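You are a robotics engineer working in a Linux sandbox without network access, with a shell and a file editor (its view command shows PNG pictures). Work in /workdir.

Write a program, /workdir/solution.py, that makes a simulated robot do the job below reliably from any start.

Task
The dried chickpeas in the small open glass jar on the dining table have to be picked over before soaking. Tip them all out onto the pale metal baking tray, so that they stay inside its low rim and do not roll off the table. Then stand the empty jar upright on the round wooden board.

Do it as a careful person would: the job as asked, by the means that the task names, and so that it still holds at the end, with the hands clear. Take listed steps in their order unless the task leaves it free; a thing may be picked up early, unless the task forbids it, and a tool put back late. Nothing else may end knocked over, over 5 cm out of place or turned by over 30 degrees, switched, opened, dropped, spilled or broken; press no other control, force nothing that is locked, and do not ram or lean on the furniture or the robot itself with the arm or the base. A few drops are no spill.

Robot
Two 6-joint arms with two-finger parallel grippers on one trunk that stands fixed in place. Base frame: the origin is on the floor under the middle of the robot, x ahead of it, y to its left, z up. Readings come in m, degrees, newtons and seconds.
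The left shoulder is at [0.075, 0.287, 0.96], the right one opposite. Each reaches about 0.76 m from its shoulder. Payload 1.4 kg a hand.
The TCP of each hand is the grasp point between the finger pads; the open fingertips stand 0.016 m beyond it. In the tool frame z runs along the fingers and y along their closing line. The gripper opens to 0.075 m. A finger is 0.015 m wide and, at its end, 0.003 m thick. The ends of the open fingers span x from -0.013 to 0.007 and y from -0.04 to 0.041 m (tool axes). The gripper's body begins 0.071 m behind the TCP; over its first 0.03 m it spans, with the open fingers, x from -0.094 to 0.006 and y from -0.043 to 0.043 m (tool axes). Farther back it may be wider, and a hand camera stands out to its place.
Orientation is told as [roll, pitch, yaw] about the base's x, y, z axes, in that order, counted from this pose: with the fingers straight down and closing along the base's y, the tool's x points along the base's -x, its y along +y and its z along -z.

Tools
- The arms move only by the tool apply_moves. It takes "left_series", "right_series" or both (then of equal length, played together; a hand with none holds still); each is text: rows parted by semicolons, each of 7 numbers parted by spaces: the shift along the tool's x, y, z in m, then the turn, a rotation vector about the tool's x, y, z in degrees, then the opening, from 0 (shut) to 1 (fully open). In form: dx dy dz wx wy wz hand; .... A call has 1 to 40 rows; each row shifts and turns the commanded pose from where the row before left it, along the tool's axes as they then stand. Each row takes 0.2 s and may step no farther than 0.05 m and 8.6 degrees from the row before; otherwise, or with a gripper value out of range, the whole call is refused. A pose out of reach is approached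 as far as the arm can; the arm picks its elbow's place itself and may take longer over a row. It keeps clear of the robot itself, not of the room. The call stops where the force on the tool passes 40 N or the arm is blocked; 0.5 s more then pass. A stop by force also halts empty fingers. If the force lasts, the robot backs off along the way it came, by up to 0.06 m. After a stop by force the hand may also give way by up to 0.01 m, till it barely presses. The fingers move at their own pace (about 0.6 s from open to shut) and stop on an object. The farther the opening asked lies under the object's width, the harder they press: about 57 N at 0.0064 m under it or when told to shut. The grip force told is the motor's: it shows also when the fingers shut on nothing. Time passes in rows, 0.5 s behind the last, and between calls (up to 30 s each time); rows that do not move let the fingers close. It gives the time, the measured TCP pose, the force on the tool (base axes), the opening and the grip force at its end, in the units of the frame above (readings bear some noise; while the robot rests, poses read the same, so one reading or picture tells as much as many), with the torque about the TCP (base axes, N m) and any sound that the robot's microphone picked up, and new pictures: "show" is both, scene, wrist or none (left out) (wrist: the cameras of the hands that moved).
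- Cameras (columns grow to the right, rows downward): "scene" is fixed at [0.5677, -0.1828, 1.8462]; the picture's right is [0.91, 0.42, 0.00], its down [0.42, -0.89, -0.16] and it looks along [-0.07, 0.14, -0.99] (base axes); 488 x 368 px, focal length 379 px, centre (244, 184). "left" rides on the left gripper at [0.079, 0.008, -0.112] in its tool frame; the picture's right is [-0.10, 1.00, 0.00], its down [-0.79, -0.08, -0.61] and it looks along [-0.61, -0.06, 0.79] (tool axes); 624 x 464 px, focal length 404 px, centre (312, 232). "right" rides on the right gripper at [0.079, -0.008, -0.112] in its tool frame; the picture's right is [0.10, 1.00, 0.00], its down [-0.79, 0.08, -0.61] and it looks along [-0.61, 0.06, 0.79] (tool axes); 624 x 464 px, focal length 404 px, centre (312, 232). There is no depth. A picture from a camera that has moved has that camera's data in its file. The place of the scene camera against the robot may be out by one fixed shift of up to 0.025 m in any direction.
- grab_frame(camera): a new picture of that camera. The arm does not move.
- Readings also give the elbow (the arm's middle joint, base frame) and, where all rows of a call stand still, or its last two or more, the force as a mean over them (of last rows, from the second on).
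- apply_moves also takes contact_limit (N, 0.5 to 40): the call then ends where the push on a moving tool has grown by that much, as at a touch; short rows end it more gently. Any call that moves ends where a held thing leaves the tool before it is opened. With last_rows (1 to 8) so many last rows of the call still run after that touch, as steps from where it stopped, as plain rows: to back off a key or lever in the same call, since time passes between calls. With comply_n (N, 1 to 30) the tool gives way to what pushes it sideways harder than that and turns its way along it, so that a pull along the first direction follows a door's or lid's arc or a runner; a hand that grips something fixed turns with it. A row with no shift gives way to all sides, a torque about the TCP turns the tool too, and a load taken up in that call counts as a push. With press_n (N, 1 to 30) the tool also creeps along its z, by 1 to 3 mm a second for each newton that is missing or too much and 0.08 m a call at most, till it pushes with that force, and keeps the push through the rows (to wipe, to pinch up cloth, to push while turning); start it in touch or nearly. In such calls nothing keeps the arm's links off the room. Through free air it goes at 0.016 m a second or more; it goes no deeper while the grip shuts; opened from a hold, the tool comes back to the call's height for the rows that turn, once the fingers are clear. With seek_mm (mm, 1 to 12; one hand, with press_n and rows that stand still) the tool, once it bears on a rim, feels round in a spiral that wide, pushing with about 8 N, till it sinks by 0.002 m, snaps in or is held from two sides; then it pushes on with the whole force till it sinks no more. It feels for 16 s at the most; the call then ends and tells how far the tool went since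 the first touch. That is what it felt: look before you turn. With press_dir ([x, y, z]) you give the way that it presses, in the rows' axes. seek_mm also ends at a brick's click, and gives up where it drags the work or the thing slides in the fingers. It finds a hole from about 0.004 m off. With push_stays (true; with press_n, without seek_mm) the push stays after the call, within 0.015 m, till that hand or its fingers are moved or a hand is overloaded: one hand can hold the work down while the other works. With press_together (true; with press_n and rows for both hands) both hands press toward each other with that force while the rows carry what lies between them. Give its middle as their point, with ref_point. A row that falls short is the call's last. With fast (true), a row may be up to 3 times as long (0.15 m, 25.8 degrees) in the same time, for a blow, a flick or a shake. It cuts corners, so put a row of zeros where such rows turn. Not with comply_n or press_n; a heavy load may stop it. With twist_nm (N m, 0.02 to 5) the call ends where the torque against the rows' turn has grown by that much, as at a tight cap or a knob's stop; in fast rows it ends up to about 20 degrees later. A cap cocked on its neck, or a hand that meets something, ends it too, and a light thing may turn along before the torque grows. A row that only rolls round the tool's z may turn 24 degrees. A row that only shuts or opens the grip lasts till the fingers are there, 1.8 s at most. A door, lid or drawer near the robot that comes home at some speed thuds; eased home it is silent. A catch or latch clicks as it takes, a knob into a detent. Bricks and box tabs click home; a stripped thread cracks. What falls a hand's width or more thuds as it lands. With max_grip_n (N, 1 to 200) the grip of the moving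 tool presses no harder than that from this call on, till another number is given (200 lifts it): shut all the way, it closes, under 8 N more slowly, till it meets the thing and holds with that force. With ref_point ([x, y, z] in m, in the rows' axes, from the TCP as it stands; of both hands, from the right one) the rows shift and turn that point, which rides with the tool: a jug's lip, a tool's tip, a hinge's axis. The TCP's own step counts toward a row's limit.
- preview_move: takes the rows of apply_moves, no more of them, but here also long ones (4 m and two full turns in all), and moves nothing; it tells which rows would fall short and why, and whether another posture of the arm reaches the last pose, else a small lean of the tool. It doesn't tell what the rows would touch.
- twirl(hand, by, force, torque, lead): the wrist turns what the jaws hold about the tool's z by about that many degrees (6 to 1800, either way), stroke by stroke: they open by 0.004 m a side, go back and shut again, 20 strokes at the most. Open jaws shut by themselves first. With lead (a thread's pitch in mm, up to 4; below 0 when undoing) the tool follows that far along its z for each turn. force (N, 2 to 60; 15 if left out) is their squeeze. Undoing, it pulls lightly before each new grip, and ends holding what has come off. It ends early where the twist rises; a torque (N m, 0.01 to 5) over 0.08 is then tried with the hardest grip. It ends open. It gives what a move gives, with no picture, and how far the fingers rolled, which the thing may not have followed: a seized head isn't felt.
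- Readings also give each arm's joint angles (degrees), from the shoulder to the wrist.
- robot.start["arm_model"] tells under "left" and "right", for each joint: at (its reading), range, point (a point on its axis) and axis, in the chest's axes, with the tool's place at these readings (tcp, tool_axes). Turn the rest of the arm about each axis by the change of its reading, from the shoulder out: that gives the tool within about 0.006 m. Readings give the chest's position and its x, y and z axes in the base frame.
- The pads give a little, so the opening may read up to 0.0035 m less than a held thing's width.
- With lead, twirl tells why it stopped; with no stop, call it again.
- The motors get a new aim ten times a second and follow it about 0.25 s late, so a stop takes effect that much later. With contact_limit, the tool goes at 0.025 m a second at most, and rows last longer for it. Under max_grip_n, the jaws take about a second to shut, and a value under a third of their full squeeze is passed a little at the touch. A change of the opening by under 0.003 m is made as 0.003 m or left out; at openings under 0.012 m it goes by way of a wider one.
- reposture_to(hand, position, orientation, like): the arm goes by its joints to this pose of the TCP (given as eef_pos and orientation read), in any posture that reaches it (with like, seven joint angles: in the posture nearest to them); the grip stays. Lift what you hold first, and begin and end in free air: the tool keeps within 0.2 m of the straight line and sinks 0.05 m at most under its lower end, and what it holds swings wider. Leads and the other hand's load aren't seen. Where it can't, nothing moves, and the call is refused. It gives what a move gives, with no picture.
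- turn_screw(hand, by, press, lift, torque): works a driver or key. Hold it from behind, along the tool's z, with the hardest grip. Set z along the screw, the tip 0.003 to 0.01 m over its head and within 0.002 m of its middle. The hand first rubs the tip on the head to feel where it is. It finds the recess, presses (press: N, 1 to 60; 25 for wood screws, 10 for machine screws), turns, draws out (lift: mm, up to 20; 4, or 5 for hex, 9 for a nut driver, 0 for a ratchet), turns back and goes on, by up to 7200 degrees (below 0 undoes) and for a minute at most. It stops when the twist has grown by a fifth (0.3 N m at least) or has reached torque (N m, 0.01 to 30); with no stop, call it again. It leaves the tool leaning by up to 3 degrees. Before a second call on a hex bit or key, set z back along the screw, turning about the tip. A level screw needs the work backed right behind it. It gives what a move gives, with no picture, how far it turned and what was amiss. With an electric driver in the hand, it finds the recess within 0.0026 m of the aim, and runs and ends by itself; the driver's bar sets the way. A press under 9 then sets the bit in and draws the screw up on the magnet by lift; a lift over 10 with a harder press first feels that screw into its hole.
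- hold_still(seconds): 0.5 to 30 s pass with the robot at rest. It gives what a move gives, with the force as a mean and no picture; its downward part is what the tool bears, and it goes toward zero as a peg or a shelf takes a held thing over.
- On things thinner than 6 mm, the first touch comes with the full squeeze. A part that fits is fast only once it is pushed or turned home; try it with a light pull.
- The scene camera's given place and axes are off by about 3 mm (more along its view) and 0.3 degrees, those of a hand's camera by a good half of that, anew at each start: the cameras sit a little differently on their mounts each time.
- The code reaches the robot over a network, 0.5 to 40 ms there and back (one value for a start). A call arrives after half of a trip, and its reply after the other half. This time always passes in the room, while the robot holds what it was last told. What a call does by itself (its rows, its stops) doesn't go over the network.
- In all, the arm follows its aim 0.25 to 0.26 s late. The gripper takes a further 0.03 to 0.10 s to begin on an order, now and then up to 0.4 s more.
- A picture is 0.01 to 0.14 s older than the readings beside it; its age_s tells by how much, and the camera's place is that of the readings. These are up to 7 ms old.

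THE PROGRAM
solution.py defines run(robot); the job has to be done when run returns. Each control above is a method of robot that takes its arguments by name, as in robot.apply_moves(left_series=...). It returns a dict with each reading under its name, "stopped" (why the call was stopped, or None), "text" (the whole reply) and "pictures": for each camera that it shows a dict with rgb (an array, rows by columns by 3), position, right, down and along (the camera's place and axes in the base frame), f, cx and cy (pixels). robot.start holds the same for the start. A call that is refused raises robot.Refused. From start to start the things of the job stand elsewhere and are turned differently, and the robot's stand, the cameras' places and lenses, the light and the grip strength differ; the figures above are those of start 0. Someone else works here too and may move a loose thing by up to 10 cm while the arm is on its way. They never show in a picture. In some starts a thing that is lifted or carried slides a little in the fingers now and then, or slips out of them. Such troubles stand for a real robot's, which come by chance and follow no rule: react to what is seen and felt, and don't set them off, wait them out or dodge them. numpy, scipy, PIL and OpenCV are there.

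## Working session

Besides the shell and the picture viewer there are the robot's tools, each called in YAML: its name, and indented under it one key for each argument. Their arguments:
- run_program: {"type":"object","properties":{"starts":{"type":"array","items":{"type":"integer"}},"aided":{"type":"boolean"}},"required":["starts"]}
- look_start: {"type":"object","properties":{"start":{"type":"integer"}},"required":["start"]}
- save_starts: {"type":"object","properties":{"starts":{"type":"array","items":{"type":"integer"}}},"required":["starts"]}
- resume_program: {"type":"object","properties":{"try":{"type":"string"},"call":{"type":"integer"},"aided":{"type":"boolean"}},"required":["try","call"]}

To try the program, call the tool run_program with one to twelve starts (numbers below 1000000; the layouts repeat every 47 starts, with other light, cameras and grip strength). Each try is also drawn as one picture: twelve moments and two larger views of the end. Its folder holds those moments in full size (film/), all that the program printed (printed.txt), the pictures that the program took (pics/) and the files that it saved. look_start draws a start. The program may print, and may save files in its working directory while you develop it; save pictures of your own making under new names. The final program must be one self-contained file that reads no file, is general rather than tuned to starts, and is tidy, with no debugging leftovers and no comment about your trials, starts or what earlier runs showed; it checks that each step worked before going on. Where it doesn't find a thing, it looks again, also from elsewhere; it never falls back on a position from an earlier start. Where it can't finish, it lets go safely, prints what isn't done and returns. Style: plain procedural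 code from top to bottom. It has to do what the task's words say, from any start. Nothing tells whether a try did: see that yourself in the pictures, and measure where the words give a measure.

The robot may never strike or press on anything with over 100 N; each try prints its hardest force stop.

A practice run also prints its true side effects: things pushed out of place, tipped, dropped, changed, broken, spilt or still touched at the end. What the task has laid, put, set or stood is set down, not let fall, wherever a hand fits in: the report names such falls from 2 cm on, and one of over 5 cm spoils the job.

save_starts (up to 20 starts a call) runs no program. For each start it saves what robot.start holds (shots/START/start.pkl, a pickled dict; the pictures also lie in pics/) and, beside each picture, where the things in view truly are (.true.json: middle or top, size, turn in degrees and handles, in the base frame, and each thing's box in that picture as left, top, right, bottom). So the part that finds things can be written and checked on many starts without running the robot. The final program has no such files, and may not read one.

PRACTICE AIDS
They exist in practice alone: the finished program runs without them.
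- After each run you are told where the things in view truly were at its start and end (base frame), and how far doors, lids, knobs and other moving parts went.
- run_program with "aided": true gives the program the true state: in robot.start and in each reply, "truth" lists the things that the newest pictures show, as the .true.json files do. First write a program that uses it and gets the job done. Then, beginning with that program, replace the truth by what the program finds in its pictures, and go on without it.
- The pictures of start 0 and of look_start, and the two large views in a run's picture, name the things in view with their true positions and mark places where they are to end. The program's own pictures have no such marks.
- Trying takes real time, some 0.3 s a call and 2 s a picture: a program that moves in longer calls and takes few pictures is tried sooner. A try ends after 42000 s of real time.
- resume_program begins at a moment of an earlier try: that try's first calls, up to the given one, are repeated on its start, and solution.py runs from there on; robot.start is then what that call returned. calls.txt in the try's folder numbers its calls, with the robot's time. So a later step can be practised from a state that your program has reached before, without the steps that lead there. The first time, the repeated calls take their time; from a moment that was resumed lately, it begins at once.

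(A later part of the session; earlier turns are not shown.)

View /workdir/runs/043_start598/film.png

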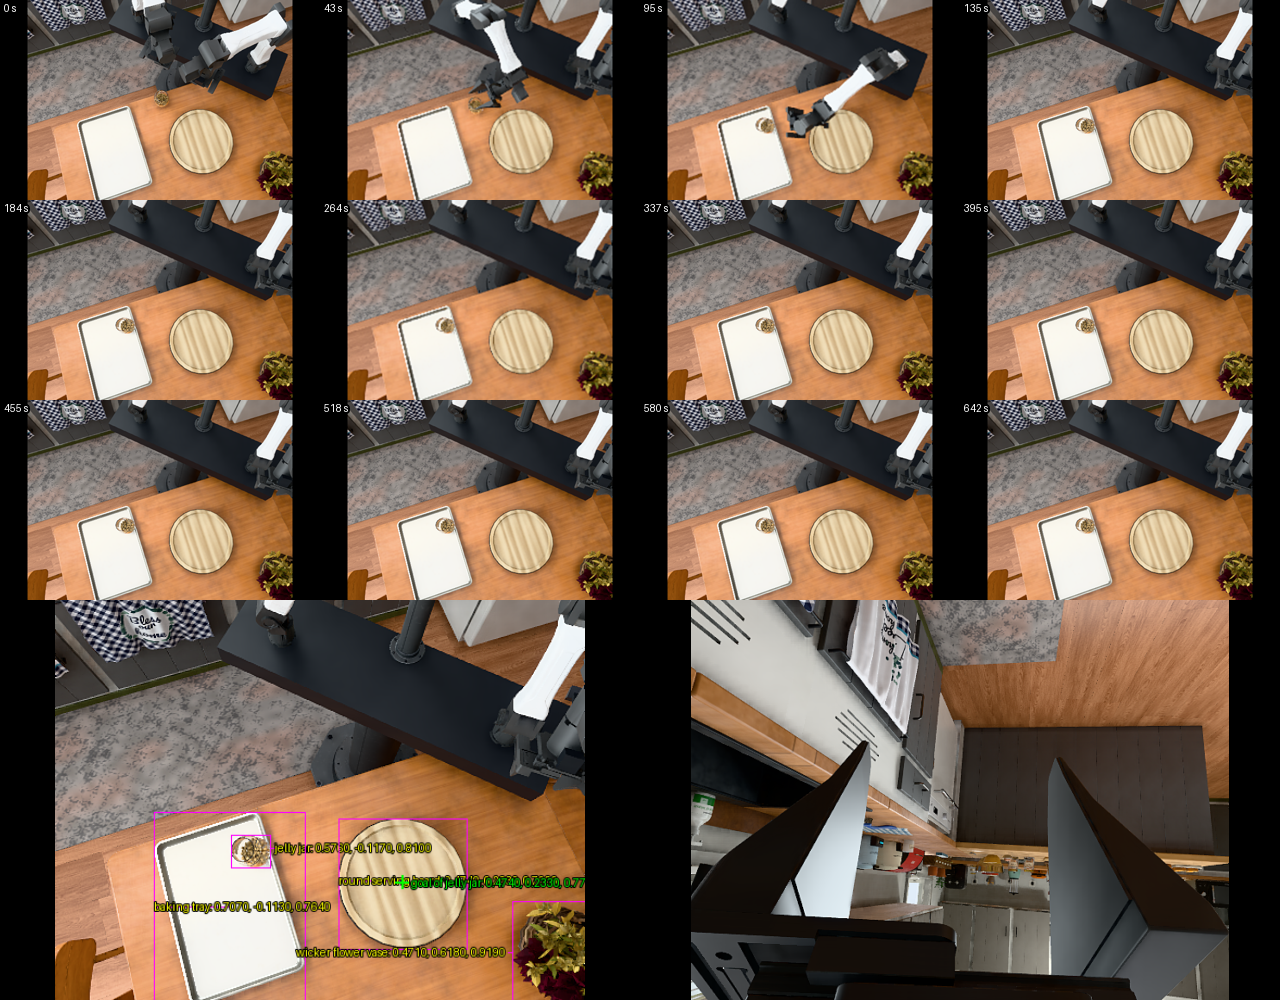

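```bash
cd /workdir && cat src/a_head.py src/b_kin.py src/c_see.py
```

```text
"""Tip the chickpeas from the jar onto the baking tray, then stand the jar on the round board.

The scene camera finds tray, board and jar; the hand cameras measure the dark ring of the jar's
mouth. The jar is held by its neck. A grip is told by the tool's yaw and by its pitch below the
horizon: 90 degrees is straight down, and beyond that the hand camera comes to lie on top.
After every step the job is taken up from what can be seen, so a jar that has been moved, has
slipped or has fallen over is found again, and stood up if need be.
"""
from contextlib import suppress

import cv2
import numpy as np
from scipy.ndimage import map_coordinates
from scipy.optimize import least_squares
from scipy.spatial import ConvexHull
from scipy.spatial.distance import cdist
from scipy.spatial.transform import Rotation

HANDS = ("right", "left")
UP = np.array([0.0, 0.0, 1.0])

# The things of the job, in m.
TABLE = 0.755
TRAY_HALF = np.array([0.195, 0.135])
TRAY_RIM, TRAY_FLOOR = 0.018, 0.003
BOARD_RADIUS, BOARD_HEIGHT = 0.149, 0.016
JAR_HEIGHT, JAR_RADIUS, NECK_RADIUS, RING_RADIUS = 0.09, 0.036, 0.028, 0.0267
# The jar's radius at places along its axis, from its middle toward its mouth.
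JAR_PROFILE = ((-0.045, JAR_RADIUS), (0.017, JAR_RADIUS), (0.029, NECK_RADIUS), (0.045, NECK_RADIUS))

# The plate that carries the arms: its front edge and its top; and the radius of an arm's base on it.
PLATE_FRONT, PLATE_TOP, BASE_RADIUS = 0.165, 0.89, 0.06

# Points that enclose the fingers, the gripper's body, the camera and the wrist, in tool axes.
HAND_POINTS = np.array(
    [(x, y, 0.016) for x in (-0.010, 0.007) for y in (-0.036, 0.036)]
    + [(x, y, -0.058) for x in (-0.05, 0.006) for y in (-0.065, 0.065)]
    + [(-0.094, y, z) for y in (-0.05, 0.05) for z in (-0.06, -0.10)]
    + [(x, y, z) for x in (0.067, 0.094) for y in (-0.018, 0.018) for z in (-0.127, -0.10)]
    + [(-0.044 + 0.038 * np.cos(a), 0.038 * np.sin(a), z)
       for a in np.arange(8) * np.pi / 4 for z in (-0.13, -0.2)])

PARK_YAW = {"right": -60.0, "left": 10.0}
# For looking around with the hand cameras: the yaws, and the pitches with the TCP's height at each.
LOOK_YAWS = {"right": (-40.0, -10.0, 15.0, 40.0), "left": (0.0, -30.0)}
LOOK_PITCHES = {60.0: 1.11, 74.0: 1.07}
POUR_PITCH = 152.0
POUR_MERIT, CARRY_MERIT = 4.0, 3.5
# The pitches for carrying, and how well the camera sees the jar and the fingers hold it at each.
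CARRY_PITCHES = {80.0: 1.0, 90.0: 0.95, 70.0: 0.85, 105.0: 0.8, 60.0: 0.55, 50.0: 0.3, 40.0: 0.15}
# The same for a jar that has fallen over, told as the pitch that the hand would have with the jar upright.
# Pitches below zero take the jar by its body and serve only to lay it down within better reach.
RIGHTING_PITCHES = {150.0: 1.0, 20.0: 0.9, 140.0: 0.8, 165.0: 0.8, 10.0: 0.8, 0.0: 0.6, 130.0: 0.5, 180.0: 0.5}
TURNING_PITCHES = {-20.0: 0.2, -35.0: 0.2, -48.0: 0.15}
# Between these pitches the hand keeps off the table when it stands the jar down.
STANDING_PITCHES = (24.0, 158.0)
# Where the middle of a fallen jar lies for the first look at it, in tool axes.
FIRST_LOOK = np.array([-0.045, 0.0, 0.13])
HOVER, NEAR = 0.09, 0.032
CARRY_HEIGHT = 0.038
TILTS = np.arange(2.5, 155, 7.5)
SPREAD = 0.05


class Trouble(Exception):
    """A step did not work out; the job is taken up again from what can be seen."""


# ---------------------------------------------------------------- the arms' geometry

def turn(vector):
    return Rotation.from_rotvec(vector).as_matrix()


def unit(v):
    return v / np.linalg.norm(v, axis=-1, keepdims=True)


def heading(degrees):
    a = np.radians(degrees)
    return np.stack([np.cos(a), np.sin(a), 0 * a], -1)


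def across(axis):
    a = unit(np.cross(axis, [1, 0, 0] if abs(axis[0]) < 0.8 else [0, 1, 0]))
    return np.array([a, np.cross(axis, a)])


def circle(centre, axis, radius):
    return centre + radius * heading(np.arange(0, 360, 5.0))[:, :2] @ across(axis)


def at_height(xy, z):
    xy = np.asarray(xy, float)
    return np.concatenate([xy, np.full(xy.shape[:-1] + (1,), z)], -1)


def aim(yaw, pitch):
    """Tool axes that point along yaw and by pitch below the horizon, the jaws closing level."""
    yaw, pitch = np.broadcast_arrays(yaw, pitch)
    angles = np.stack([yaw, pitch + 90], -1).reshape(-1, 2)
    return Rotation.from_euler("ZY", angles, degrees=True).as_matrix().reshape(yaw.shape + (3, 3))


def arm_geometry(start, hand):
    """Link lengths and joint signs, read off the arm model with the forearm set level."""
    model, real = start["arm_model"][hand], [0, 1, 3, 4, 5, 6]
    points = np.vstack([np.array(model["point"])[real], model["tcp"]]) + start["chest position"]
    axes, tool = np.array(model["axis"])[real], np.array(model["tool_axes"]).T
    for i, angle in enumerate(np.radians([0, 0, 90, 0, 90, 0] - np.array(model["at"])[real])):
        r = turn(unit(axes[i]) * angle)
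        points[i + 1:] = (points[i + 1:] - points[i]) @ r.T + points[i]
        axes[i + 1:] = axes[i + 1:] @ r.T
        tool = r @ tool
    wrist = np.array([points[4, 0], points[5, 1], points[5, 2]])
    fore = points[3] - points[2]
    return {"base": points[0, :2], "shoulder": (points[1, 0] - points[0, 0], points[1, 2]),
            "upper": points[2, 2] - points[1, 2], "fore": np.hypot(fore[0], fore[2]),
            "bend": np.arctan2(fore[2], fore[0]), "link": wrist[0] - points[3, 0],
            "wrist": tool.T @ (wrist - points[6]), "range": np.array(model["range"])[real],
            "sign": np.sign([axes[0, 2], axes[4, 2], axes[5, 0]])}


def tool_pose(arm, joints):
    """TCP and tool axes at these joint angles."""
    q, sign = np.radians(joints), arm["sign"]
    yaw, pitch, fore = sign[0] * q[0], q[1] + q[2] + q[3] - np.pi / 2, q[1] + q[2] - arm["bend"]
    out = arm["upper"] * np.sin(q[1]) + arm["fore"] * np.sin(fore) + arm["link"] * np.cos(pitch)
    rise = arm["upper"] * np.cos(q[1]) + arm["fore"] * np.cos(fore) - arm["link"] * np.sin(pitch)
    axes = (turn([0, 0, yaw]) @ turn([0, pitch, 0]) @ turn([0, 0, sign[1] * (q[4] - np.pi / 2)])
            @ turn([sign[2] * q[5], 0, 0]) @ aim(0, 0))
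    wrist = np.append(arm["base"] + (arm["shoulder"][0] + out) * np.array([np.cos(yaw), np.sin(yaw)]),
                      arm["shoulder"][1] + rise)
    return wrist - axes @ arm["wrist"], axes


def solve_joints(arm, tcp, axes):
    """Joint angles for one pose or many, and the degrees that each pose has to spare."""
    wrist = tcp + axes @ arm["wrist"]
    flat = wrist[..., :2] - arm["base"]
    yaw = np.arctan2(flat[..., 1], flat[..., 0])
    out, side = heading(np.degrees(yaw)), heading(np.degrees(yaw) + 90)
    fingers = axes[..., 2]
    swing = np.arcsin(np.clip((fingers * side).sum(-1), -1, 1))
    pitch = np.arctan2(-fingers[..., 2], (fingers * out).sum(-1))
    top = out * np.sin(pitch)[..., None] + UP * np.cos(pitch)[..., None]
    roll = np.arctan2((axes[..., 1] * top).sum(-1), -(axes[..., 0] * top).sum(-1))
    a = np.linalg.norm(flat, axis=-1) - arm["link"] * np.cos(pitch) - arm["shoulder"][0]
    b = wrist[..., 2] + arm["link"] * np.sin(pitch) - arm["shoulder"][1]
    stretch = (a * a + b * b - arm["upper"] ** 2 - arm["fore"] ** 2) / (2 * arm["upper"] * arm["fore"])
    fold = np.arccos(np.clip(stretch, -1, 1))
    q2 = np.arctan2(a, b) - np.arctan2(arm["fore"] * np.sin(fold), arm["upper"] + arm["fore"] * np.cos(fold))
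    q3, sign = fold + arm["bend"], arm["sign"]
    joints = np.degrees(np.stack([sign[0] * yaw, q2, q3, pitch - q2 - q3 + np.pi / 2,
                                  np.pi / 2 + sign[1] * swing, sign[2] * roll], -1))
    spare = np.minimum(joints - arm["range"][:, 0], arm["range"][:, 1] - joints).min(-1)
    return joints, np.minimum(spare, np.degrees(fold) - 15 - 100 * np.maximum(stretch - 1, 0))


def within_reach(arm, tcp, axes):
    """This place, drawn toward the arm's base by the little that it may take to reach it."""
    places = tcp + np.arange(0, 0.05, 0.004)[:, None] * unit(at_height(arm["base"], tcp[2]) - tcp)
    return places[np.argmax(solve_joints(arm, places, axes)[1] > 0)]


def hand_points(tcp, axes):
    return tcp[..., None, :] + HAND_POINTS @ np.swapaxes(axes, -1, -2)


def body_gap(arm, points):
    """How far these points keep from the robot's plate and from the arm's base."""
    plate = np.maximum(points[..., 0] - PLATE_FRONT, points[..., 2] - PLATE_TOP)
    return np.minimum(plate, np.linalg.norm(points[..., :2] - arm["base"], axis=-1) - BASE_RADIUS).min(-1)


# ---------------------------------------------------------------- seeing the table from above

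CELL = 0.004
LEAST_OUTLINE = {"tray": 0.33, "board": 0.6}
PLAN = np.stack(np.meshgrid(np.arange(0, 1.15, CELL), np.arange(-0.95, 0.75, CELL), indexing="ij"), -1)


def project(picture, points):
    d = points - picture["position"]
    scale = picture["f"] / np.maximum(d @ picture["along"], 1e-3)
    return np.stack([picture["cx"] - 0.5 + scale * (d @ picture["right"]),
                     picture["cy"] - 0.5 + scale * (d @ picture["down"])], -1)


def in_view(picture, pixels):
    return ((pixels > 1) & (pixels < np.array(picture["rgb"].shape[1::-1]) - 2)).all(-1)


def resample(image, pixels):
    pixels = pixels.astype(np.float32)
    return cv2.remap(image, pixels[..., 0], pixels[..., 1], cv2.INTER_LINEAR,
                     borderMode=cv2.BORDER_REPLICATE)


def tints(rgb):
    """Logarithms of green against red, of blue against green, and of the brightness."""
    v = np.log(rgb.astype(np.float32) + 8)
    return v[..., 1] - v[..., 0], v[..., 2] - v[..., 1], v.mean(-1)


def plan_view(picture, height, blur):
    """The tints over the plan's cells at this height; green and blue count from the table's wood."""
    pixels = project(picture, at_height(PLAN, height))
    green, blue, light = tints(cv2.GaussianBlur(resample(picture["rgb"], pixels), (0, 0), blur))
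    seen = in_view(picture, pixels)
    lit = seen & (light > np.log(50))
    wood = lit & (green <= np.percentile(green[lit], 50))
    return green, blue, light, seen, np.median(green[wood]), np.median(blue[wood])


def ramp(value, low, high):
    return np.clip((value - low) / (high - low), 0, 1)


def ring_mean(image, inner, outer, cell):
    n = int(outer / cell) + 1
    radius = np.hypot(*np.mgrid[-n:n + 1, -n:n + 1]) * cell
    kernel = ((radius >= inner) & (radius <= outer)).astype(np.float32)
    return cv2.filter2D(image.astype(np.float32), -1, kernel / kernel.sum())


def edge_field(image, faint):
    """The edges' directions as doubled angles, which makes both signs alike; full length well above faint."""
    dy, dx = np.gradient(np.atleast_3d(image), axis=(0, 1))
    field = np.stack([(dx * dx - dy * dy).sum(-1), (2 * dx * dy).sum(-1)], -1)
    return field / (np.linalg.norm(field, axis=-1, keepdims=True) + faint ** 2)


def flat_turn(angle):
    return np.array([[np.cos(angle), -np.sin(angle)], [np.sin(angle), np.cos(angle)]])


def outline(kind):
    """Points along the edge of the tray or the board, and the outward direction at each."""
    if kind == "board":
        outward = heading(np.arange(0, 360, 6.0))[:, :2]
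        return outward * BOARD_RADIUS, outward
    sides = [(np.array(n, float), t) for n in ((0, 1), (0, -1), (1, 0), (-1, 0))
             for t in np.linspace(-0.82, 0.82, 26 if n[1] else 18)]
    return (np.array([(n + n[::-1] * t) * TRAY_HALF for n, t in sides]), np.array([n for n, _ in sides]))


def find_flat_thing(picture, world, kind):
    """The tray or the board: an outline of its size that is pale inside and has table outside.

    The tray may stand at the table's very edge, so for it the straight lines of its rim count more than the table."""
    is_tray = kind == "tray"
    edge, outward = outline(kind)
    green, blue, light, seen, wood, wood_blue = plan_view(picture, TABLE + TRAY_RIM, 1.0)
    pale = ramp(green - wood, 0.10, 0.22) * (light > np.log(60)) * seen
    if is_tray:
        pale *= ramp(blue - wood_blue, 0.08, 0.25) * ("board" not in world or board_gap(world, PLAN) > 0)
    lines = cv2.GaussianBlur(edge_field(np.dstack([green, blue, light]), 0.03), (0, 0), 1.0)
    pad = 70
    pale, table, square, slant = (np.pad(image * seen, pad).astype(np.float32) for image in
                                  (pale, ramp(green - wood, 0.24, 0.14), lines[..., 0], lines[..., 1]))

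    def shifted(image, offset):
        i, j = np.rint(offset / CELL).astype(int) + pad
        return image[i:i + PLAN.shape[0]:2, j:j + PLAN.shape[1]:2]

    def is_rim(p, n):
        if not is_tray:
            return shifted(pale, p - 0.014 * n) * shifted(table, p + 0.012 * n)
        line = (n[1] ** 2 - n[0] ** 2) * shifted(square, p - 0.003 * n) + 2 * n.prod() * shifted(slant, p - 0.003 * n)
        return shifted(pale, p - 0.026 * n) * line * (1 + shifted(table, p + 0.012 * n)) / 2

    best, pose = LEAST_OUTLINE[kind], None
    for yaw in np.radians(np.arange(0, 180 if is_tray else 1, 4)):
        score = sum(map(is_rim, edge @ flat_turn(yaw).T, outward @ flat_turn(yaw).T)) / len(edge)
        cell = np.unravel_index(score.argmax(), score.shape)
        if score[cell] > best:
            best, pose = score[cell], np.append(PLAN[::2, ::2][cell], yaw)
    if pose is None:
        return None

    steps = np.arange(-0.018, 0.0185, 0.001)
    for _ in range(3):
        points, normals = edge @ flat_turn(pose[2]).T + pose[:2], outward @ flat_turn(pose[2]).T
        cells = np.moveaxis((points[:, None] + normals[:, None] * steps[:, None] - PLAN[0, 0]) / CELL, -1, 0)
        profile = map_coordinates(np.maximum(green - wood, 0), cells, order=1)
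        fall = profile[:, :-8] - profile[:, 8:]
        good = (fall.max(1) > 0.06) & (profile[:, -1] < 0.25) & map_coordinates(seen, cells, order=0).all(1)
        if good.sum() < 12:
            return None
        found = points + normals * steps[4:-4][fall.argmax(1), None]
        pose = least_squares(
            lambda v: np.append((((found - v[:2]) @ flat_turn(v[2] * is_tray) - edge) * outward).sum(1)[good],
                                0.01 * (v - pose)),
            pose, loss="soft_l1", f_scale=0.002).x
    return {"at": pose[:2], "yaw": pose[2], "score": best}


def tray_gap(world, xy):
    """Distance from the tray's edge; below zero inside it."""
    d = np.abs((xy - world["tray"]["at"]) @ flat_turn(world["tray"]["yaw"])) - TRAY_HALF
    return np.linalg.norm(np.maximum(d, 0), axis=-1) + np.minimum(d.max(-1), 0)


def board_gap(world, xy):
    return np.linalg.norm(xy - world["board"]["at"], axis=-1) - BOARD_RADIUS


def floor_height(world, xy):
    if board_gap(world, xy) < 0:
        return TABLE + BOARD_HEIGHT
    return TABLE + (TRAY_FLOOR if tray_gap(world, xy) < 0 else 0)


def peaks(score, places, least):
    """The places of the three highest separate peaks above the least score."""
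    found = []
    while score.max() > least and len(found) < 3:
        found.append(places[np.unravel_index(score.argmax(), score.shape)])
        score = score * (np.linalg.norm(places - found[-1], axis=-1) > 0.07)
    return found


def pea_guesses(picture, world):
    """Small, grainy, pea-coloured discs that stand by themselves, the likeliest first."""
    green, blue, light, seen, wood, _ = plan_view(picture, TABLE + 0.02, 0.7)
    grain = np.abs(light - cv2.GaussianBlur(light, (0, 0), 1.5))
    peas = ramp(green - wood, 0.08, 0.18) * ramp(green - blue, 0.12, 0.24) * (light > np.log(35)) * seen
    gap = np.minimum(tray_gap(world, PLAN), board_gap(world, PLAN))
    clutter = ring_mean(peas * ramp(grain, 0, 0.04) * (gap > 0.012), 0.05, 0.12, CELL)
    table = ring_mean(ramp(green - wood, 0.2, 0.1) * seen, 0.045, 0.065, CELL)
    score = (ring_mean(peas, 0, 0.028, CELL) * ramp(ring_mean(grain, 0, 0.026, CELL), 0, 0.06)
             * ramp(clutter, 0.11, 0.01) * ramp(table, -0.2, 0.5) * ramp(tray_gap(world, PLAN), 0.55, 0.4))
    score[gap < 0] *= 0.4
    score[(np.abs(gap) < 0.02) | (PLAN[..., 0] < PLATE_FRONT)] = 0
    return peaks(score, PLAN, max(0.08, 0.5 * score.max()))


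def peas_on_tray(picture, world):
    """Whether yellowish specks cover a part of the tray's pale floor."""
    _, blue, light, seen, _, _ = plan_view(picture, TABLE + TRAY_FLOOR, 0.7)
    floor = (tray_gap(world, PLAN) < -0.03) & seen & (light > np.log(50))
    return (blue[floor] < np.median(blue[floor]) - 0.08).sum() * CELL ** 2 > 0.002


def log_colours(picture):
    return np.log(cv2.GaussianBlur(picture["rgb"].astype(np.float32), (0, 0), 0.9) + 10)


def jar_silhouette(picture, centre, axis):
    hoops = np.array([circle(centre + along * axis, axis, radius) for along, radius in JAR_PROFILE])
    hoops = np.rint(16 * (project(picture, hoops) - project(picture, centre) + 30)).astype(np.int32)
    mask = np.zeros((61, 61), np.uint8)
    for pair in zip(hoops, hoops[1:]):
        cv2.fillConvexPoly(mask, cv2.convexHull(np.vstack(pair)), 255, cv2.LINE_AA, 4)
    return mask / np.float32(255)


def changed_guesses(picture, earlier, near):
    """Places and axes at which the jar's outline encloses a patch that differs from all earlier pictures."""
    now = log_colours(picture)
    change = ramp(np.abs(now - [log_colours(p) for p in earlier]).max(-1).min(0), 0.04, 0.14)
    edges = edge_field(now, 0.02) * cv2.dilate(change, np.ones((3, 3)))[..., None]
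    steps = np.arange(-0.4, 0.4, 0.003)
    grid = near + np.stack(np.meshgrid(steps, steps), -1)
    pixels = project(picture, at_height(grid, TABLE + 0.04))
    nearness = ramp(np.linalg.norm(grid - near, axis=-1), 1.0, 0.12) * in_view(picture, pixels)
    matches = []
    for axis in [UP, *heading(np.arange(0, 360, 7.5))]:
        mask = jar_silhouette(picture, at_height(near, TABLE + 0.04), axis)
        rim, step = edge_field(cv2.GaussianBlur(mask, (0, 0), 0.6), 0.25), mask - cv2.GaussianBlur(mask, (0, 0), 2.5)
        fit = (0.25 * cv2.filter2D(change, -1, step) / step[step > 0].sum()
               + 0.75 * sum(cv2.filter2D(edges[..., i], -1, rim[..., i]) for i in (0, 1))
               / np.linalg.norm(rim, axis=-1).sum())
        score = resample(fit * cv2.filter2D(change, -1, mask / mask.sum()), pixels) * nearness
        matches.append((score.max(), grid.reshape(-1, 2)[score.argmax()], axis))
    best = [matches[0], max(matches[1:], key=lambda match: match[0])]
    return [(xy, axis) for score, xy, axis in sorted(best, key=lambda match: -match[0]) if score > 0.15]


# ---------------------------------------------------------------- seeing the jar from the hand

def dark_lines(picture, distance):
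    """How much darker or greyer than the wood and the peas around it each line of the mouth ring's width is."""
    warmth = np.maximum(picture["rgb"] @ np.float32([1.6, 0, -0.6]), 0)
    light = np.log(cv2.GaussianBlur(warmth, (0, 0), 0.8) + 10)
    size = 2 * round(picture["f"] * 0.0022 / distance) + 3
    return cv2.morphologyEx(light, cv2.MORPH_BLACKHAT, cv2.getStructuringElement(cv2.MORPH_ELLIPSE, (size, size)))


def fit_ring(picture, dark, centre, axis):
    """Draw the mouth's circle onto the dark line next to it, letting its axis lean as little as it must."""
    lean = across(axis)
    flat = heading(np.arange(0, 360, 5.0))[:, :2] @ lean

    def pixels(v):
        normal = unit(axis + v[3:] @ lean)
        return project(picture, v[:3] + RING_RADIUS * unit(flat - np.outer(flat @ normal, normal)))

    v = np.append(centre, [0, 0])
    scale = picture["f"] / np.linalg.norm(centre - picture["position"])
    for span in (0.004, 0.003, 0.0015, 0.0015):
        points = pixels(v)
        normals = unit(np.roll(points, -1, 0) - np.roll(points, 1, 0))[:, ::-1] * [1, -1]
        steps = np.linspace(-1, 1, 21) * max(span * scale, 2.5)
        profile = resample(dark, points[:, None] + normals[:, None] * steps[:, None])
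        weight = np.maximum(profile - 0.7 * profile.max(1, keepdims=True), 0) + 1e-9
        weight *= np.abs(steps - steps[profile.argmax(1), None]) < 0.0018 * scale
        found = points + normals * (weight @ steps / weight.sum(1))[:, None]
        good = (profile.max(1) > 0.2) & in_view(picture, points)
        if good.sum() < 20:
            return None
        fit = least_squares(
            lambda w: np.append(((pixels(w) - found) * normals).sum(1)[good], w[3:] / 0.07),
            v, loss="soft_l1", f_scale=0.7, x_scale=[0.001, 0.001, 0.001, 0.03, 0.03])
        v = fit.x
    support = (np.abs(fit.fun[:-2]) < max(1.0, 0.0005 * scale)).sum() / len(points)
    return {"centre": v[:3], "axis": unit(axis + v[3:] @ lean), "support": support}


def find_ring(picture, guess, axis, reach, depth, lean):
    """The jar's mouth within reach across the axis, depth along it and lean degrees from the guess, or None."""
    dark = dark_lines(picture, np.linalg.norm(guess - picture["position"]))
    steps = np.arange(-reach - 0.04, reach + 0.04, 0.001)
    grid = np.stack(np.meshgrid(steps, steps), -1)
    seeds = []
    for rise in np.linspace(-depth, depth, 2 * int(depth / 0.005) + 1):
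        points = guess + grid @ across(axis) + rise * axis
        pixels = project(picture, points)
        top = np.clip(resample(dark, pixels), 0, 0.45) * in_view(picture, pixels)
        score = (ring_mean(top, RING_RADIUS - 0.0013, RING_RADIUS + 0.0013, 0.001)
                 - 0.5 * ring_mean(top, RING_RADIUS - 0.007, RING_RADIUS - 0.003, 0.001)
                 - 0.5 * ring_mean(top, RING_RADIUS + 0.003, RING_RADIUS + 0.006, 0.001))
        score[np.linalg.norm(grid, axis=-1) > reach] = -1
        for _ in range(2):
            cell = np.unravel_index(score.argmax(), score.shape)
            seeds.append((score[cell], points[cell]))
            score[np.linalg.norm(grid - grid[cell], axis=-1) < 0.008] = -1
    seeds.sort(key=lambda seed: -seed[0])
    rings = [fit_ring(picture, dark, centre, axis) for _, centre in seeds[:5]]
    rings = [r for r in rings if r and r["support"] > 0.5 and abs((r["centre"] - guess) @ axis) < depth + 0.005
             and r["axis"] @ axis > np.cos(np.radians(lean))]
    return max(rings, key=lambda r: r["support"], default=None)


def shows_peas(picture, ring):
    """Whether a yellowish patch as large as a pea lies inside the jar's mouth."""
    green, blue, light = tints(cv2.GaussianBlur(picture["rgb"], (0, 0), 1.5))
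    rim = np.rint(project(picture, circle(ring["centre"], ring["axis"], RING_RADIUS))).astype(np.int32)
    inside = cv2.fillConvexPoly(np.zeros(light.shape, np.uint8), rim, 1) > 0
    pea = inside & (blue < np.percentile(blue[inside], 75) - 0.35) & (green > blue) & (light > np.log(20))
    return cv2.erode(pea.astype(np.uint8), cv2.getStructuringElement(cv2.MORPH_ELLIPSE, (11, 11))).sum() > 20


def jar_wires():
    """Points on the lying jar's rims and sides, and each a little farther along its line; x is the axis."""
    angles = np.arange(0, 360, 7.5) + np.array([[0], [1]])
    hoops = [np.roll(radius * heading(part) + along * UP, 1, -1) for along, radius, part in
             ((-0.0445, 0.0355, angles), (0.0165, 0.0355, angles[:, :25:2]), (0.045, RING_RADIUS, angles))]
    along = np.arange(-0.042, 0.016, 0.004)[:, None] + [[[0]], [[0.001]]]
    return np.concatenate(hoops + [along * [1, 0, 0] + [0, side, 0.008] for side in (-0.035, 0.035)], 1)


def find_lying(picture, centre, axis, reach):
    """The lying jar's pose near this one whose lines best follow the picture's edges: fit, middle and axis."""
    edges, wires, chance = edge_field(log_colours(picture), 0.02), jar_wires(), np.random.default_rng(0)
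    first = np.append(centre, [np.arctan2(axis[1], axis[0]), -np.arcsin(axis[2])])
    moves = np.zeros((1, 5))
    for share in 0.7 ** np.arange(10):
        moves = (moves[:, None] + share * chance.normal(size=(len(moves), 6000 // len(moves), 5))).reshape(-1, 5)
        poses = first + moves * reach * [1, 1, 0.6, 5, 3.5]
        frames = Rotation.from_euler("ZY", poses[:, 3:]).as_matrix().swapaxes(1, 2)
        pixels, onward = (project(picture, poses[:, None, :3] + points @ frames) for points in wires)
        dx, dy = np.moveaxis(unit(onward - pixels), -1, 0)
        field = resample(cv2.GaussianBlur(edges, (0, 0), 1.2 + 5 * share), pixels)
        fit = ((field[..., 0] * (dy * dy - dx * dx) - field[..., 1] * 2 * dx * dy) * in_view(picture, pixels)).mean(1)
        order = np.argsort(fit * (0.02 * (moves ** 2).sum(1) - 1))
        moves = moves[order[:60]]
    return fit[order[0]], poses[order[0], :3], frames[order[0], 0]
```

```bash
cd /workdir && cat src/d_move.py src/e_plan.py
```

```text
# ---------------------------------------------------------------- moving an arm

def measured_pose(arm):
    reading, hand = arm["shared"]["reading"], arm["hand"]
    axes = Rotation.from_euler("xyz", reading[hand + "_orientation"], degrees=True).as_matrix() @ aim(0, 90)
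    return np.array(reading[hand + "_eef_pos"]), axes


def measured_joints(arm):
    return solve_joints(arm, *measured_pose(arm))[0]


def grip_width(arm):
    return arm["shared"]["reading"][arm["hand"] + "_gripper_width"]


def holds_jar(arm):
    return arm["opening"] == 0 and 0.045 < grip_width(arm) < 0.074


def make_arms(robot):
    shared = {"robot": robot, "reading": robot.start}
    arms = {}
    for hand in HANDS:
        arm = dict(arm_geometry(robot.start, hand), hand=hand, shared=shared, opening=1, lead=np.zeros(6), way_up=[])
        arm["command"] = measured_pose(arm)
        arms[hand] = arm
    return arms


def take_picture(arm, camera):
    return arm["shared"]["robot"].grab_frame(camera=camera)["pictures"][camera]


def send_rows(arm, rows):
    series = "; ".join(" ".join("%.6f" % v for v in row) for row in rows)
    reading = arm["shared"]["robot"].apply_moves(**{arm["hand"] + "_series": series}, show="none")
    arm["shared"]["reading"] = reading
    if reading["stopped"] or "out of reach" in reading["text"]:
        arm["command"], arm["lead"] = measured_pose(arm), np.zeros(6)
        raise Trouble("the %s arm was stopped: %s" % (arm["hand"], reading["stopped"] or "out of reach"))


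def work_fingers(arm, openings):
    """Go through these openings with the arm at rest."""
    arm["opening"] = openings[-1]
    send_rows(arm, [[0] * 6 + [opening] for opening in openings])


def play(arm, poses):
    """Command the tool through these poses, in at least one row each."""
    rows, ends = [], []
    tcp, axes = arm["command"]
    for next_tcp, next_axes in poses:
        shift, spin = next_tcp - tcp, Rotation.from_matrix(axes.T @ next_axes).as_rotvec()
        n = int(max(np.linalg.norm(shift) / 0.04, np.degrees(np.linalg.norm(spin)) / 8)) + 1
        for _ in range(n):
            rows.append([*axes.T @ shift / n, *np.degrees(spin) / n, arm["opening"]])
            tcp, axes = tcp + shift / n, axes @ turn(spin / n)
            ends.append((tcp, axes))
    for i in range(0, len(rows), 40):
        send_rows(arm, rows[i:i + 40])
        arm["command"] = ends[i:i + 40][-1]


def drive(arm, path, lead=None):
    """Run through these joint angles. The soft joints trail, so the command runs ahead by a lead."""
    lead = arm["lead"] if lead is None else np.clip(lead, -4, 4)
    low, high = arm["range"].T + [[0.5], [-0.5]]
    low[2] = np.degrees(arm["bend"]) + 10
    leads = np.linspace(arm["lead"], lead, len(path) + 1)[1:]
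    arm["lead"] = lead
    play(arm, [tool_pose(arm, np.clip(q + d, low, high)) for q, d in zip(path, leads)])


def intended_joints(arm):
    return solve_joints(arm, *arm["command"])[0] - arm["lead"]


def lag(arm):
    """The lead that would make up for how far the arm now trails."""
    return solve_joints(arm, *arm["command"])[0] - measured_joints(arm)


def mended_lead(arm):
    return 0.4 * arm["lead"] + 0.6 * lag(arm)


def slide(arm, tcp, axes, step=0.012, lead=None):
    """A short, straight move."""
    start, start_axes = tool_pose(arm, intended_joints(arm))
    spin = Rotation.from_matrix(start_axes.T @ axes).as_rotvec()
    n = int(max(np.linalg.norm(tcp - start) / step, np.degrees(np.linalg.norm(spin)) / 4)) + 1
    share = np.arange(1, n + 1)[:, None] / n
    path, spare = solve_joints(arm, start + (tcp - start) * share, start_axes @ turn(spin * share))
    if spare[-1] < -4:
        raise Trouble("a pose is out of the %s arm's reach" % arm["hand"])
    drive(arm, path, lead)


def outer_points(arm, tcp, axes):
    """Points that enclose the hand, and the jar if it holds it."""
    points = [HAND_POINTS]
    if holds_jar(arm):
        points += [circle(arm["mouth"] + (along - JAR_HEIGHT / 2) * arm["jar_axis"], arm["jar_axis"], radius)[::6]
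                   for along, radius in JAR_PROFILE]
    return tcp[..., None, :] + np.vstack(points) @ np.swapaxes(axes, -1, -2)


def lowest_point(arm, tcp, axes):
    return outer_points(arm, tcp, axes)[..., 2].min(-1)


def travel(arm, tcp, axes, step=6.0, lead=None):
    """A long move by the joints, kept from dipping under its ends or onto the robot's plate."""
    start, goal = intended_joints(arm), solve_joints(arm, within_reach(arm, tcp, axes), axes)[0]
    first, last = lowest_point(arm, *tool_pose(arm, start)), lowest_point(arm, tcp, axes)
    n = int(np.abs((goal - start) * [1.5, 1.5, 1, 1, 1, 1]).max() / step) + 1
    path = []
    for share in np.arange(1, n + 1) / n:
        joints = start + (goal - start) * share
        p, r = tool_pose(arm, joints)
        points = hand_points(p, r)
        rise = first + (last - first) * share - lowest_point(arm, p, r)
        over_plate = points[points[:, 0] < PLATE_FRONT + 0.02, 2]
        if share < 1 and len(over_plate):
            rise = max(rise, PLATE_TOP + 0.02 - over_plate.min())
        level, spare = solve_joints(arm, within_reach(arm, p + rise * UP, r), r)
        path.append(level if spare > -3 else joints)
    drive(arm, path, lead)


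def withdraw(arm, direction, distance):
    """Go straight this way, as far as the arm gets."""
    tcp, axes = tool_pose(arm, intended_joints(arm))
    for length in np.arange(distance, 0.003, -0.01):
        if solve_joints(arm, tcp + length * direction, axes)[1] > -3:
            slide(arm, tcp + length * direction, axes, step=0.016)
            return


def rise_to(arm, height):
    withdraw(arm, UP, height - lowest_point(arm, *measured_pose(arm)))


def park(arm):
    """Draw the empty hand back over its own shoulder, clear of the table and the other arm."""
    yaw = PARK_YAW[arm["hand"]]
    tcp = at_height(arm["base"], PLATE_TOP + 0.22) + 0.2 * heading(yaw)
    if np.linalg.norm(measured_pose(arm)[0] - tcp) > 0.03:
        rise_to(arm, TABLE + JAR_HEIGHT + 0.05)
        travel(arm, tcp, aim(yaw, 55), step=7.5, lead=np.zeros(6))


# ---------------------------------------------------------------- choosing grips, places and the pour

def seat(pitch):
    """Where the mouth of the held jar is to lie, in tool axes."""
    level = np.cos(np.radians(pitch))
    return aim(0, pitch).T @ [-0.004 * level, 0, 0.055 if pitch < 0 else 0.0075 * abs(level) - 0.002]


def way_back(axes, pitch):
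    """The direction from which the open hand comes, so that the jar stays in its camera's view."""
    if pitch > 90:
        return UP
    return axes @ turn([0, np.radians(max(35 - pitch / 2, 0)), 0]) @ [0, 0, -1]


def best_grip(arm, foot, pitch, side=0):
    """The best yaw to hold a jar that stands at foot (one or many), and its merit: usable above zero."""
    pitch = np.clip(pitch, *STANDING_PITCHES)
    if pitch > 120:
        offsets = np.concatenate([s * np.arange(70, 141, 5) for s in ([side] if side else [1, -1])])
        liking, enough = np.where(offsets > 0, 1, 0.84), 15
    else:
        offsets = np.arange(-90, 91, 15)
        liking, enough = 1 / (1 + np.abs(offsets) / 120), 10
    out = foot[..., :2] - arm["base"]
    yaws = np.degrees(np.arctan2(out[..., 1], out[..., 0]))[..., None] + offsets
    axes = aim(yaws, pitch)
    tcp = foot[..., None, :] + JAR_HEIGHT * UP - axes @ seat(pitch)
    spare = np.min([solve_joints(arm, tcp + lift, axes)[1] - need for lift, need in
                    ((0, 6), (CARRY_HEIGHT * UP, 4), (HOVER * way_back(axes, pitch), 0))], 0)
    spare = np.minimum(spare, 500 * (body_gap(arm, hand_points(tcp, axes)) - 0.02))
    merit = np.where(spare > 0, np.minimum(spare, enough) * liking, spare)
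    return np.take_along_axis(yaws, merit.argmax(-1)[..., None], -1)[..., 0], merit.max(-1)


def failures(world, place, what):
    """How often this grip or guess has been tried in vain at this place (one or many)."""
    return sum(np.linalg.norm(place[..., :2] - xy, axis=-1) < 0.035 for xy, tried in world["failed"] if tried == what)


def trust(world, place, grip):
    return 0.6 ** failures(world, place, grip)


def best_carry(arms, world, start, goals, liking):
    """The merit of carrying the jar from start (one or many) to any goal; the best hand, pitch and goal."""
    merits, ways = [], []
    for hand in HANDS:
        for pitch, quality in CARRY_PITCHES.items():
            at_goals = best_grip(arms[hand], goals, pitch)[1] * liking
            merit = np.minimum(best_grip(arms[hand], start, pitch)[1], at_goals.max())
            merits.append(np.where(merit > 0, merit * quality * trust(world, start, (hand, pitch)), merit))
            ways.append((hand, pitch, goals[at_goals.argmax()]))
    return np.max(merits, 0), ways[np.argmax([merit.max() for merit in merits])]


def foot_at(world, xy):
    return at_height(xy, floor_height(world, xy))


def lying_grip(centre, axis, pitch):
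    """The pose in which the hand holds a lying jar (one or many) just as it would hold a standing one."""
    side = 1 if pitch < 90 else -1
    axes = aim(np.degrees(np.arctan2(side * axis[..., 1], side * axis[..., 0])),
               pitch + side * np.degrees(np.arccos(axis[..., 2])))
    return centre + JAR_HEIGHT / 2 * axis - axes @ seat(pitch), axes


def lying_merit(arm, centre, axis, pitch):
    """The merit of this grip on a lying jar (one or many): usable above zero."""
    tcp, axes = lying_grip(centre, axis, pitch)
    return np.min([np.clip(solve_joints(arm, place, axes)[1] - need, None,
                           np.minimum(500 * (body_gap(arm, hand_points(place, axes)) - 0.015), 8))
                   for place, need in ((tcp, 5), (tcp + CARRY_HEIGHT * UP, 3), (centre - axes @ FIRST_LOOK, 0))], 0)


def best_lying_grip(arms, world, centre, axis, pitches):
    """The merit of taking up the lying jar (one or many) at any of these pitches; the best hand and pitch."""
    merits, grips, places = [], [], stations(arms, world)[0]
    for hand in HANDS:
        for pitch, quality in pitches.items():
            merit = lying_merit(arms[hand], centre, axis, pitch)
            merit = np.minimum(merit, best_grip(arms[hand], places, pitch)[1].max())
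            merits.append(np.where(merit > 0, merit * quality * trust(world, centre, (hand, pitch)), merit))
            grips.append((hand, pitch))
    return np.max(merits, 0), grips[np.argmax([merit.max() for merit in merits])]


def board_places(world):
    """Places for the jar around the board's middle, and the liking for each."""
    offsets = np.vstack([[0, 0]] + [r * heading(np.arange(0, 360, 30))[:, :2] for r in (0.02, 0.04)])
    return at_height(world["board"]["at"] + offsets, TABLE + BOARD_HEIGHT), 1 - 6 * np.linalg.norm(offsets, axis=1)


def stations(arms, world):
    """Bare places on the table from which the job can go on, and the liking for each.

    Table is taken to be only where the jar has stood, and between things that have stood on it."""
    grid = PLAN[::4, ::4].reshape(-1, 2)
    hull = ConvexHull(np.vstack(world["table"])).equations
    inside = np.append(0.035 - (grid @ hull[:, :2].T + hull[:, 2]).max(1), np.ones(len(world["stood"])))
    grid = np.vstack([grid] + world["stood"])
    room = np.min([inside, tray_gap(world, grid), board_gap(world, grid)], 0) - JAR_RADIUS
    places, room = at_height(grid[room > 0.008], TABLE), room[room > 0.008]
    if not len(places):
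        raise Trouble("there is no bare place on the table")
    if world["emptied"]:
        onward = best_carry(arms, world, places, *board_places(world))[0]
    else:
        onward = best_grip(arms["right"], places, POUR_PITCH)[1] - POUR_MERIT
    if onward.max() <= 0:
        onward = np.full(len(places), 1.0)
    liking = ramp(onward, 0, 8) * ramp(room, 0, 0.05)
    return places[liking > 0], liking[liking > 0] / liking.max()


def landing_spots(arm, world):
    """Spots for the peas, well inside the tray and at several distances from the arm, the best first."""
    grid = PLAN[::2, ::2].reshape(-1, 2)
    margin, reach = -tray_gap(world, grid), np.linalg.norm(grid - arm["base"], axis=1)
    score = (np.minimum(margin, 0.115) - 0.05 * np.linalg.norm(grid - world["tray"]["at"], axis=1)
             - 0.5 * np.maximum(reach - 0.62, 0) - 0.3 * np.maximum(0.54 - reach, 0))
    best = [np.argmax(np.where(np.abs(reach - r) < 0.01, score, -1)) for r in np.arange(0.42, 0.75, 0.02)]
    return [grid[i] for i in sorted(best, key=lambda i: -score[i]) if margin[i] > 0.04]


def pour_poses(arm, spot, tilt):
    """All poses in reach that tilt the jar so far, with its lip as low over the spot as is safe."""
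    flow, lean = (a.ravel() for a in np.meshgrid(np.arange(-180, 180, 5.0), np.arange(-180, 180, 5.0)))
    jar = Rotation.from_euler("ZYZ", np.stack([flow, tilt + 0 * flow, -lean], 1), degrees=True).as_matrix()
    held = np.vstack([across(arm["jar_axis"]), arm["jar_axis"]])
    out = spot - arm["base"]
    short = max(np.linalg.norm(out) - 0.58, 0) * ramp(tilt, 100, 40)
    lip = at_height(spot - short * unit(out), 0) + heading(flow) * np.interp(tilt, [60, 110], [0.03, -0.045])
    axes = jar @ held
    tcp = lip - np.einsum("nij,nj->ni", jar, NECK_RADIUS * heading(lean) + held @ arm["mouth"])
    points = outer_points(arm, tcp, axes)
    height = TABLE + CARRY_HEIGHT - points[..., 2].min(1)
    joints, spare = solve_joints(arm, tcp + height[:, None] * UP, axes)
    usable = (spare > 4) & (body_gap(arm, points + height[:, None, None] * UP) > 0.02)
    return joints[usable], height[usable] - TABLE


def chain_poses(arm, spot, tilts):
    """Joint angles for each tilt: the smoothest chain of poses that keeps the peas' fall short, or None."""
    layers, links, cost = [intended_joints(arm)[None]], [], np.zeros(1)
    for tilt in tilts:
        joints, fall = pour_poses(arm, spot, tilt)
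        if not len(joints):
            return None
        steps = cdist(joints, layers[-1], "sqeuclidean") / 1e3 + cost
        links.append(steps.argmin(1))
        layers.append(joints)
        cost = steps.min(1) + fall * (100 if 85 < tilt < 150 else 20)
    i, path = cost.argmin(), []
    for joints, link in zip(layers[::-1], links[::-1]):
        path.insert(0, joints[i])
        i = link[i]
    return np.array(path) if np.abs(np.diff(path, axis=0)).max() < 28 else None


def spreading_swings(arm, world, spot):
    """How far the arm's first joint may swing to either side with the peas still landing well inside the rim."""
    out = spot - arm["base"]
    angles = np.linspace(-SPREAD, SPREAD, 21) / np.linalg.norm(out)
    margins = np.array([-tray_gap(world, arm["base"] + flat_turn(angle) @ out) for angle in angles])
    return np.degrees(angles[margins >= min(0.07, margins.max())][[0, -1]]) * arm["sign"][0]


def plan_pour(arm, world):
    """The spot, the tilts and their joint angles; where the arm falls short, first or last tilts are left out."""
    spots = landing_spots(arm, world)
    for spot, tilts in [(spots[0], TILTS)] + [(s, t) for t in (TILTS[3:], TILTS[5:], TILTS[5:-1]) for s in spots]:
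        path = chain_poses(arm, spot, tilts)
        if path is not None:
            return spot, tilts, path
    raise Trouble("the tray is out of the arm's reach")
```

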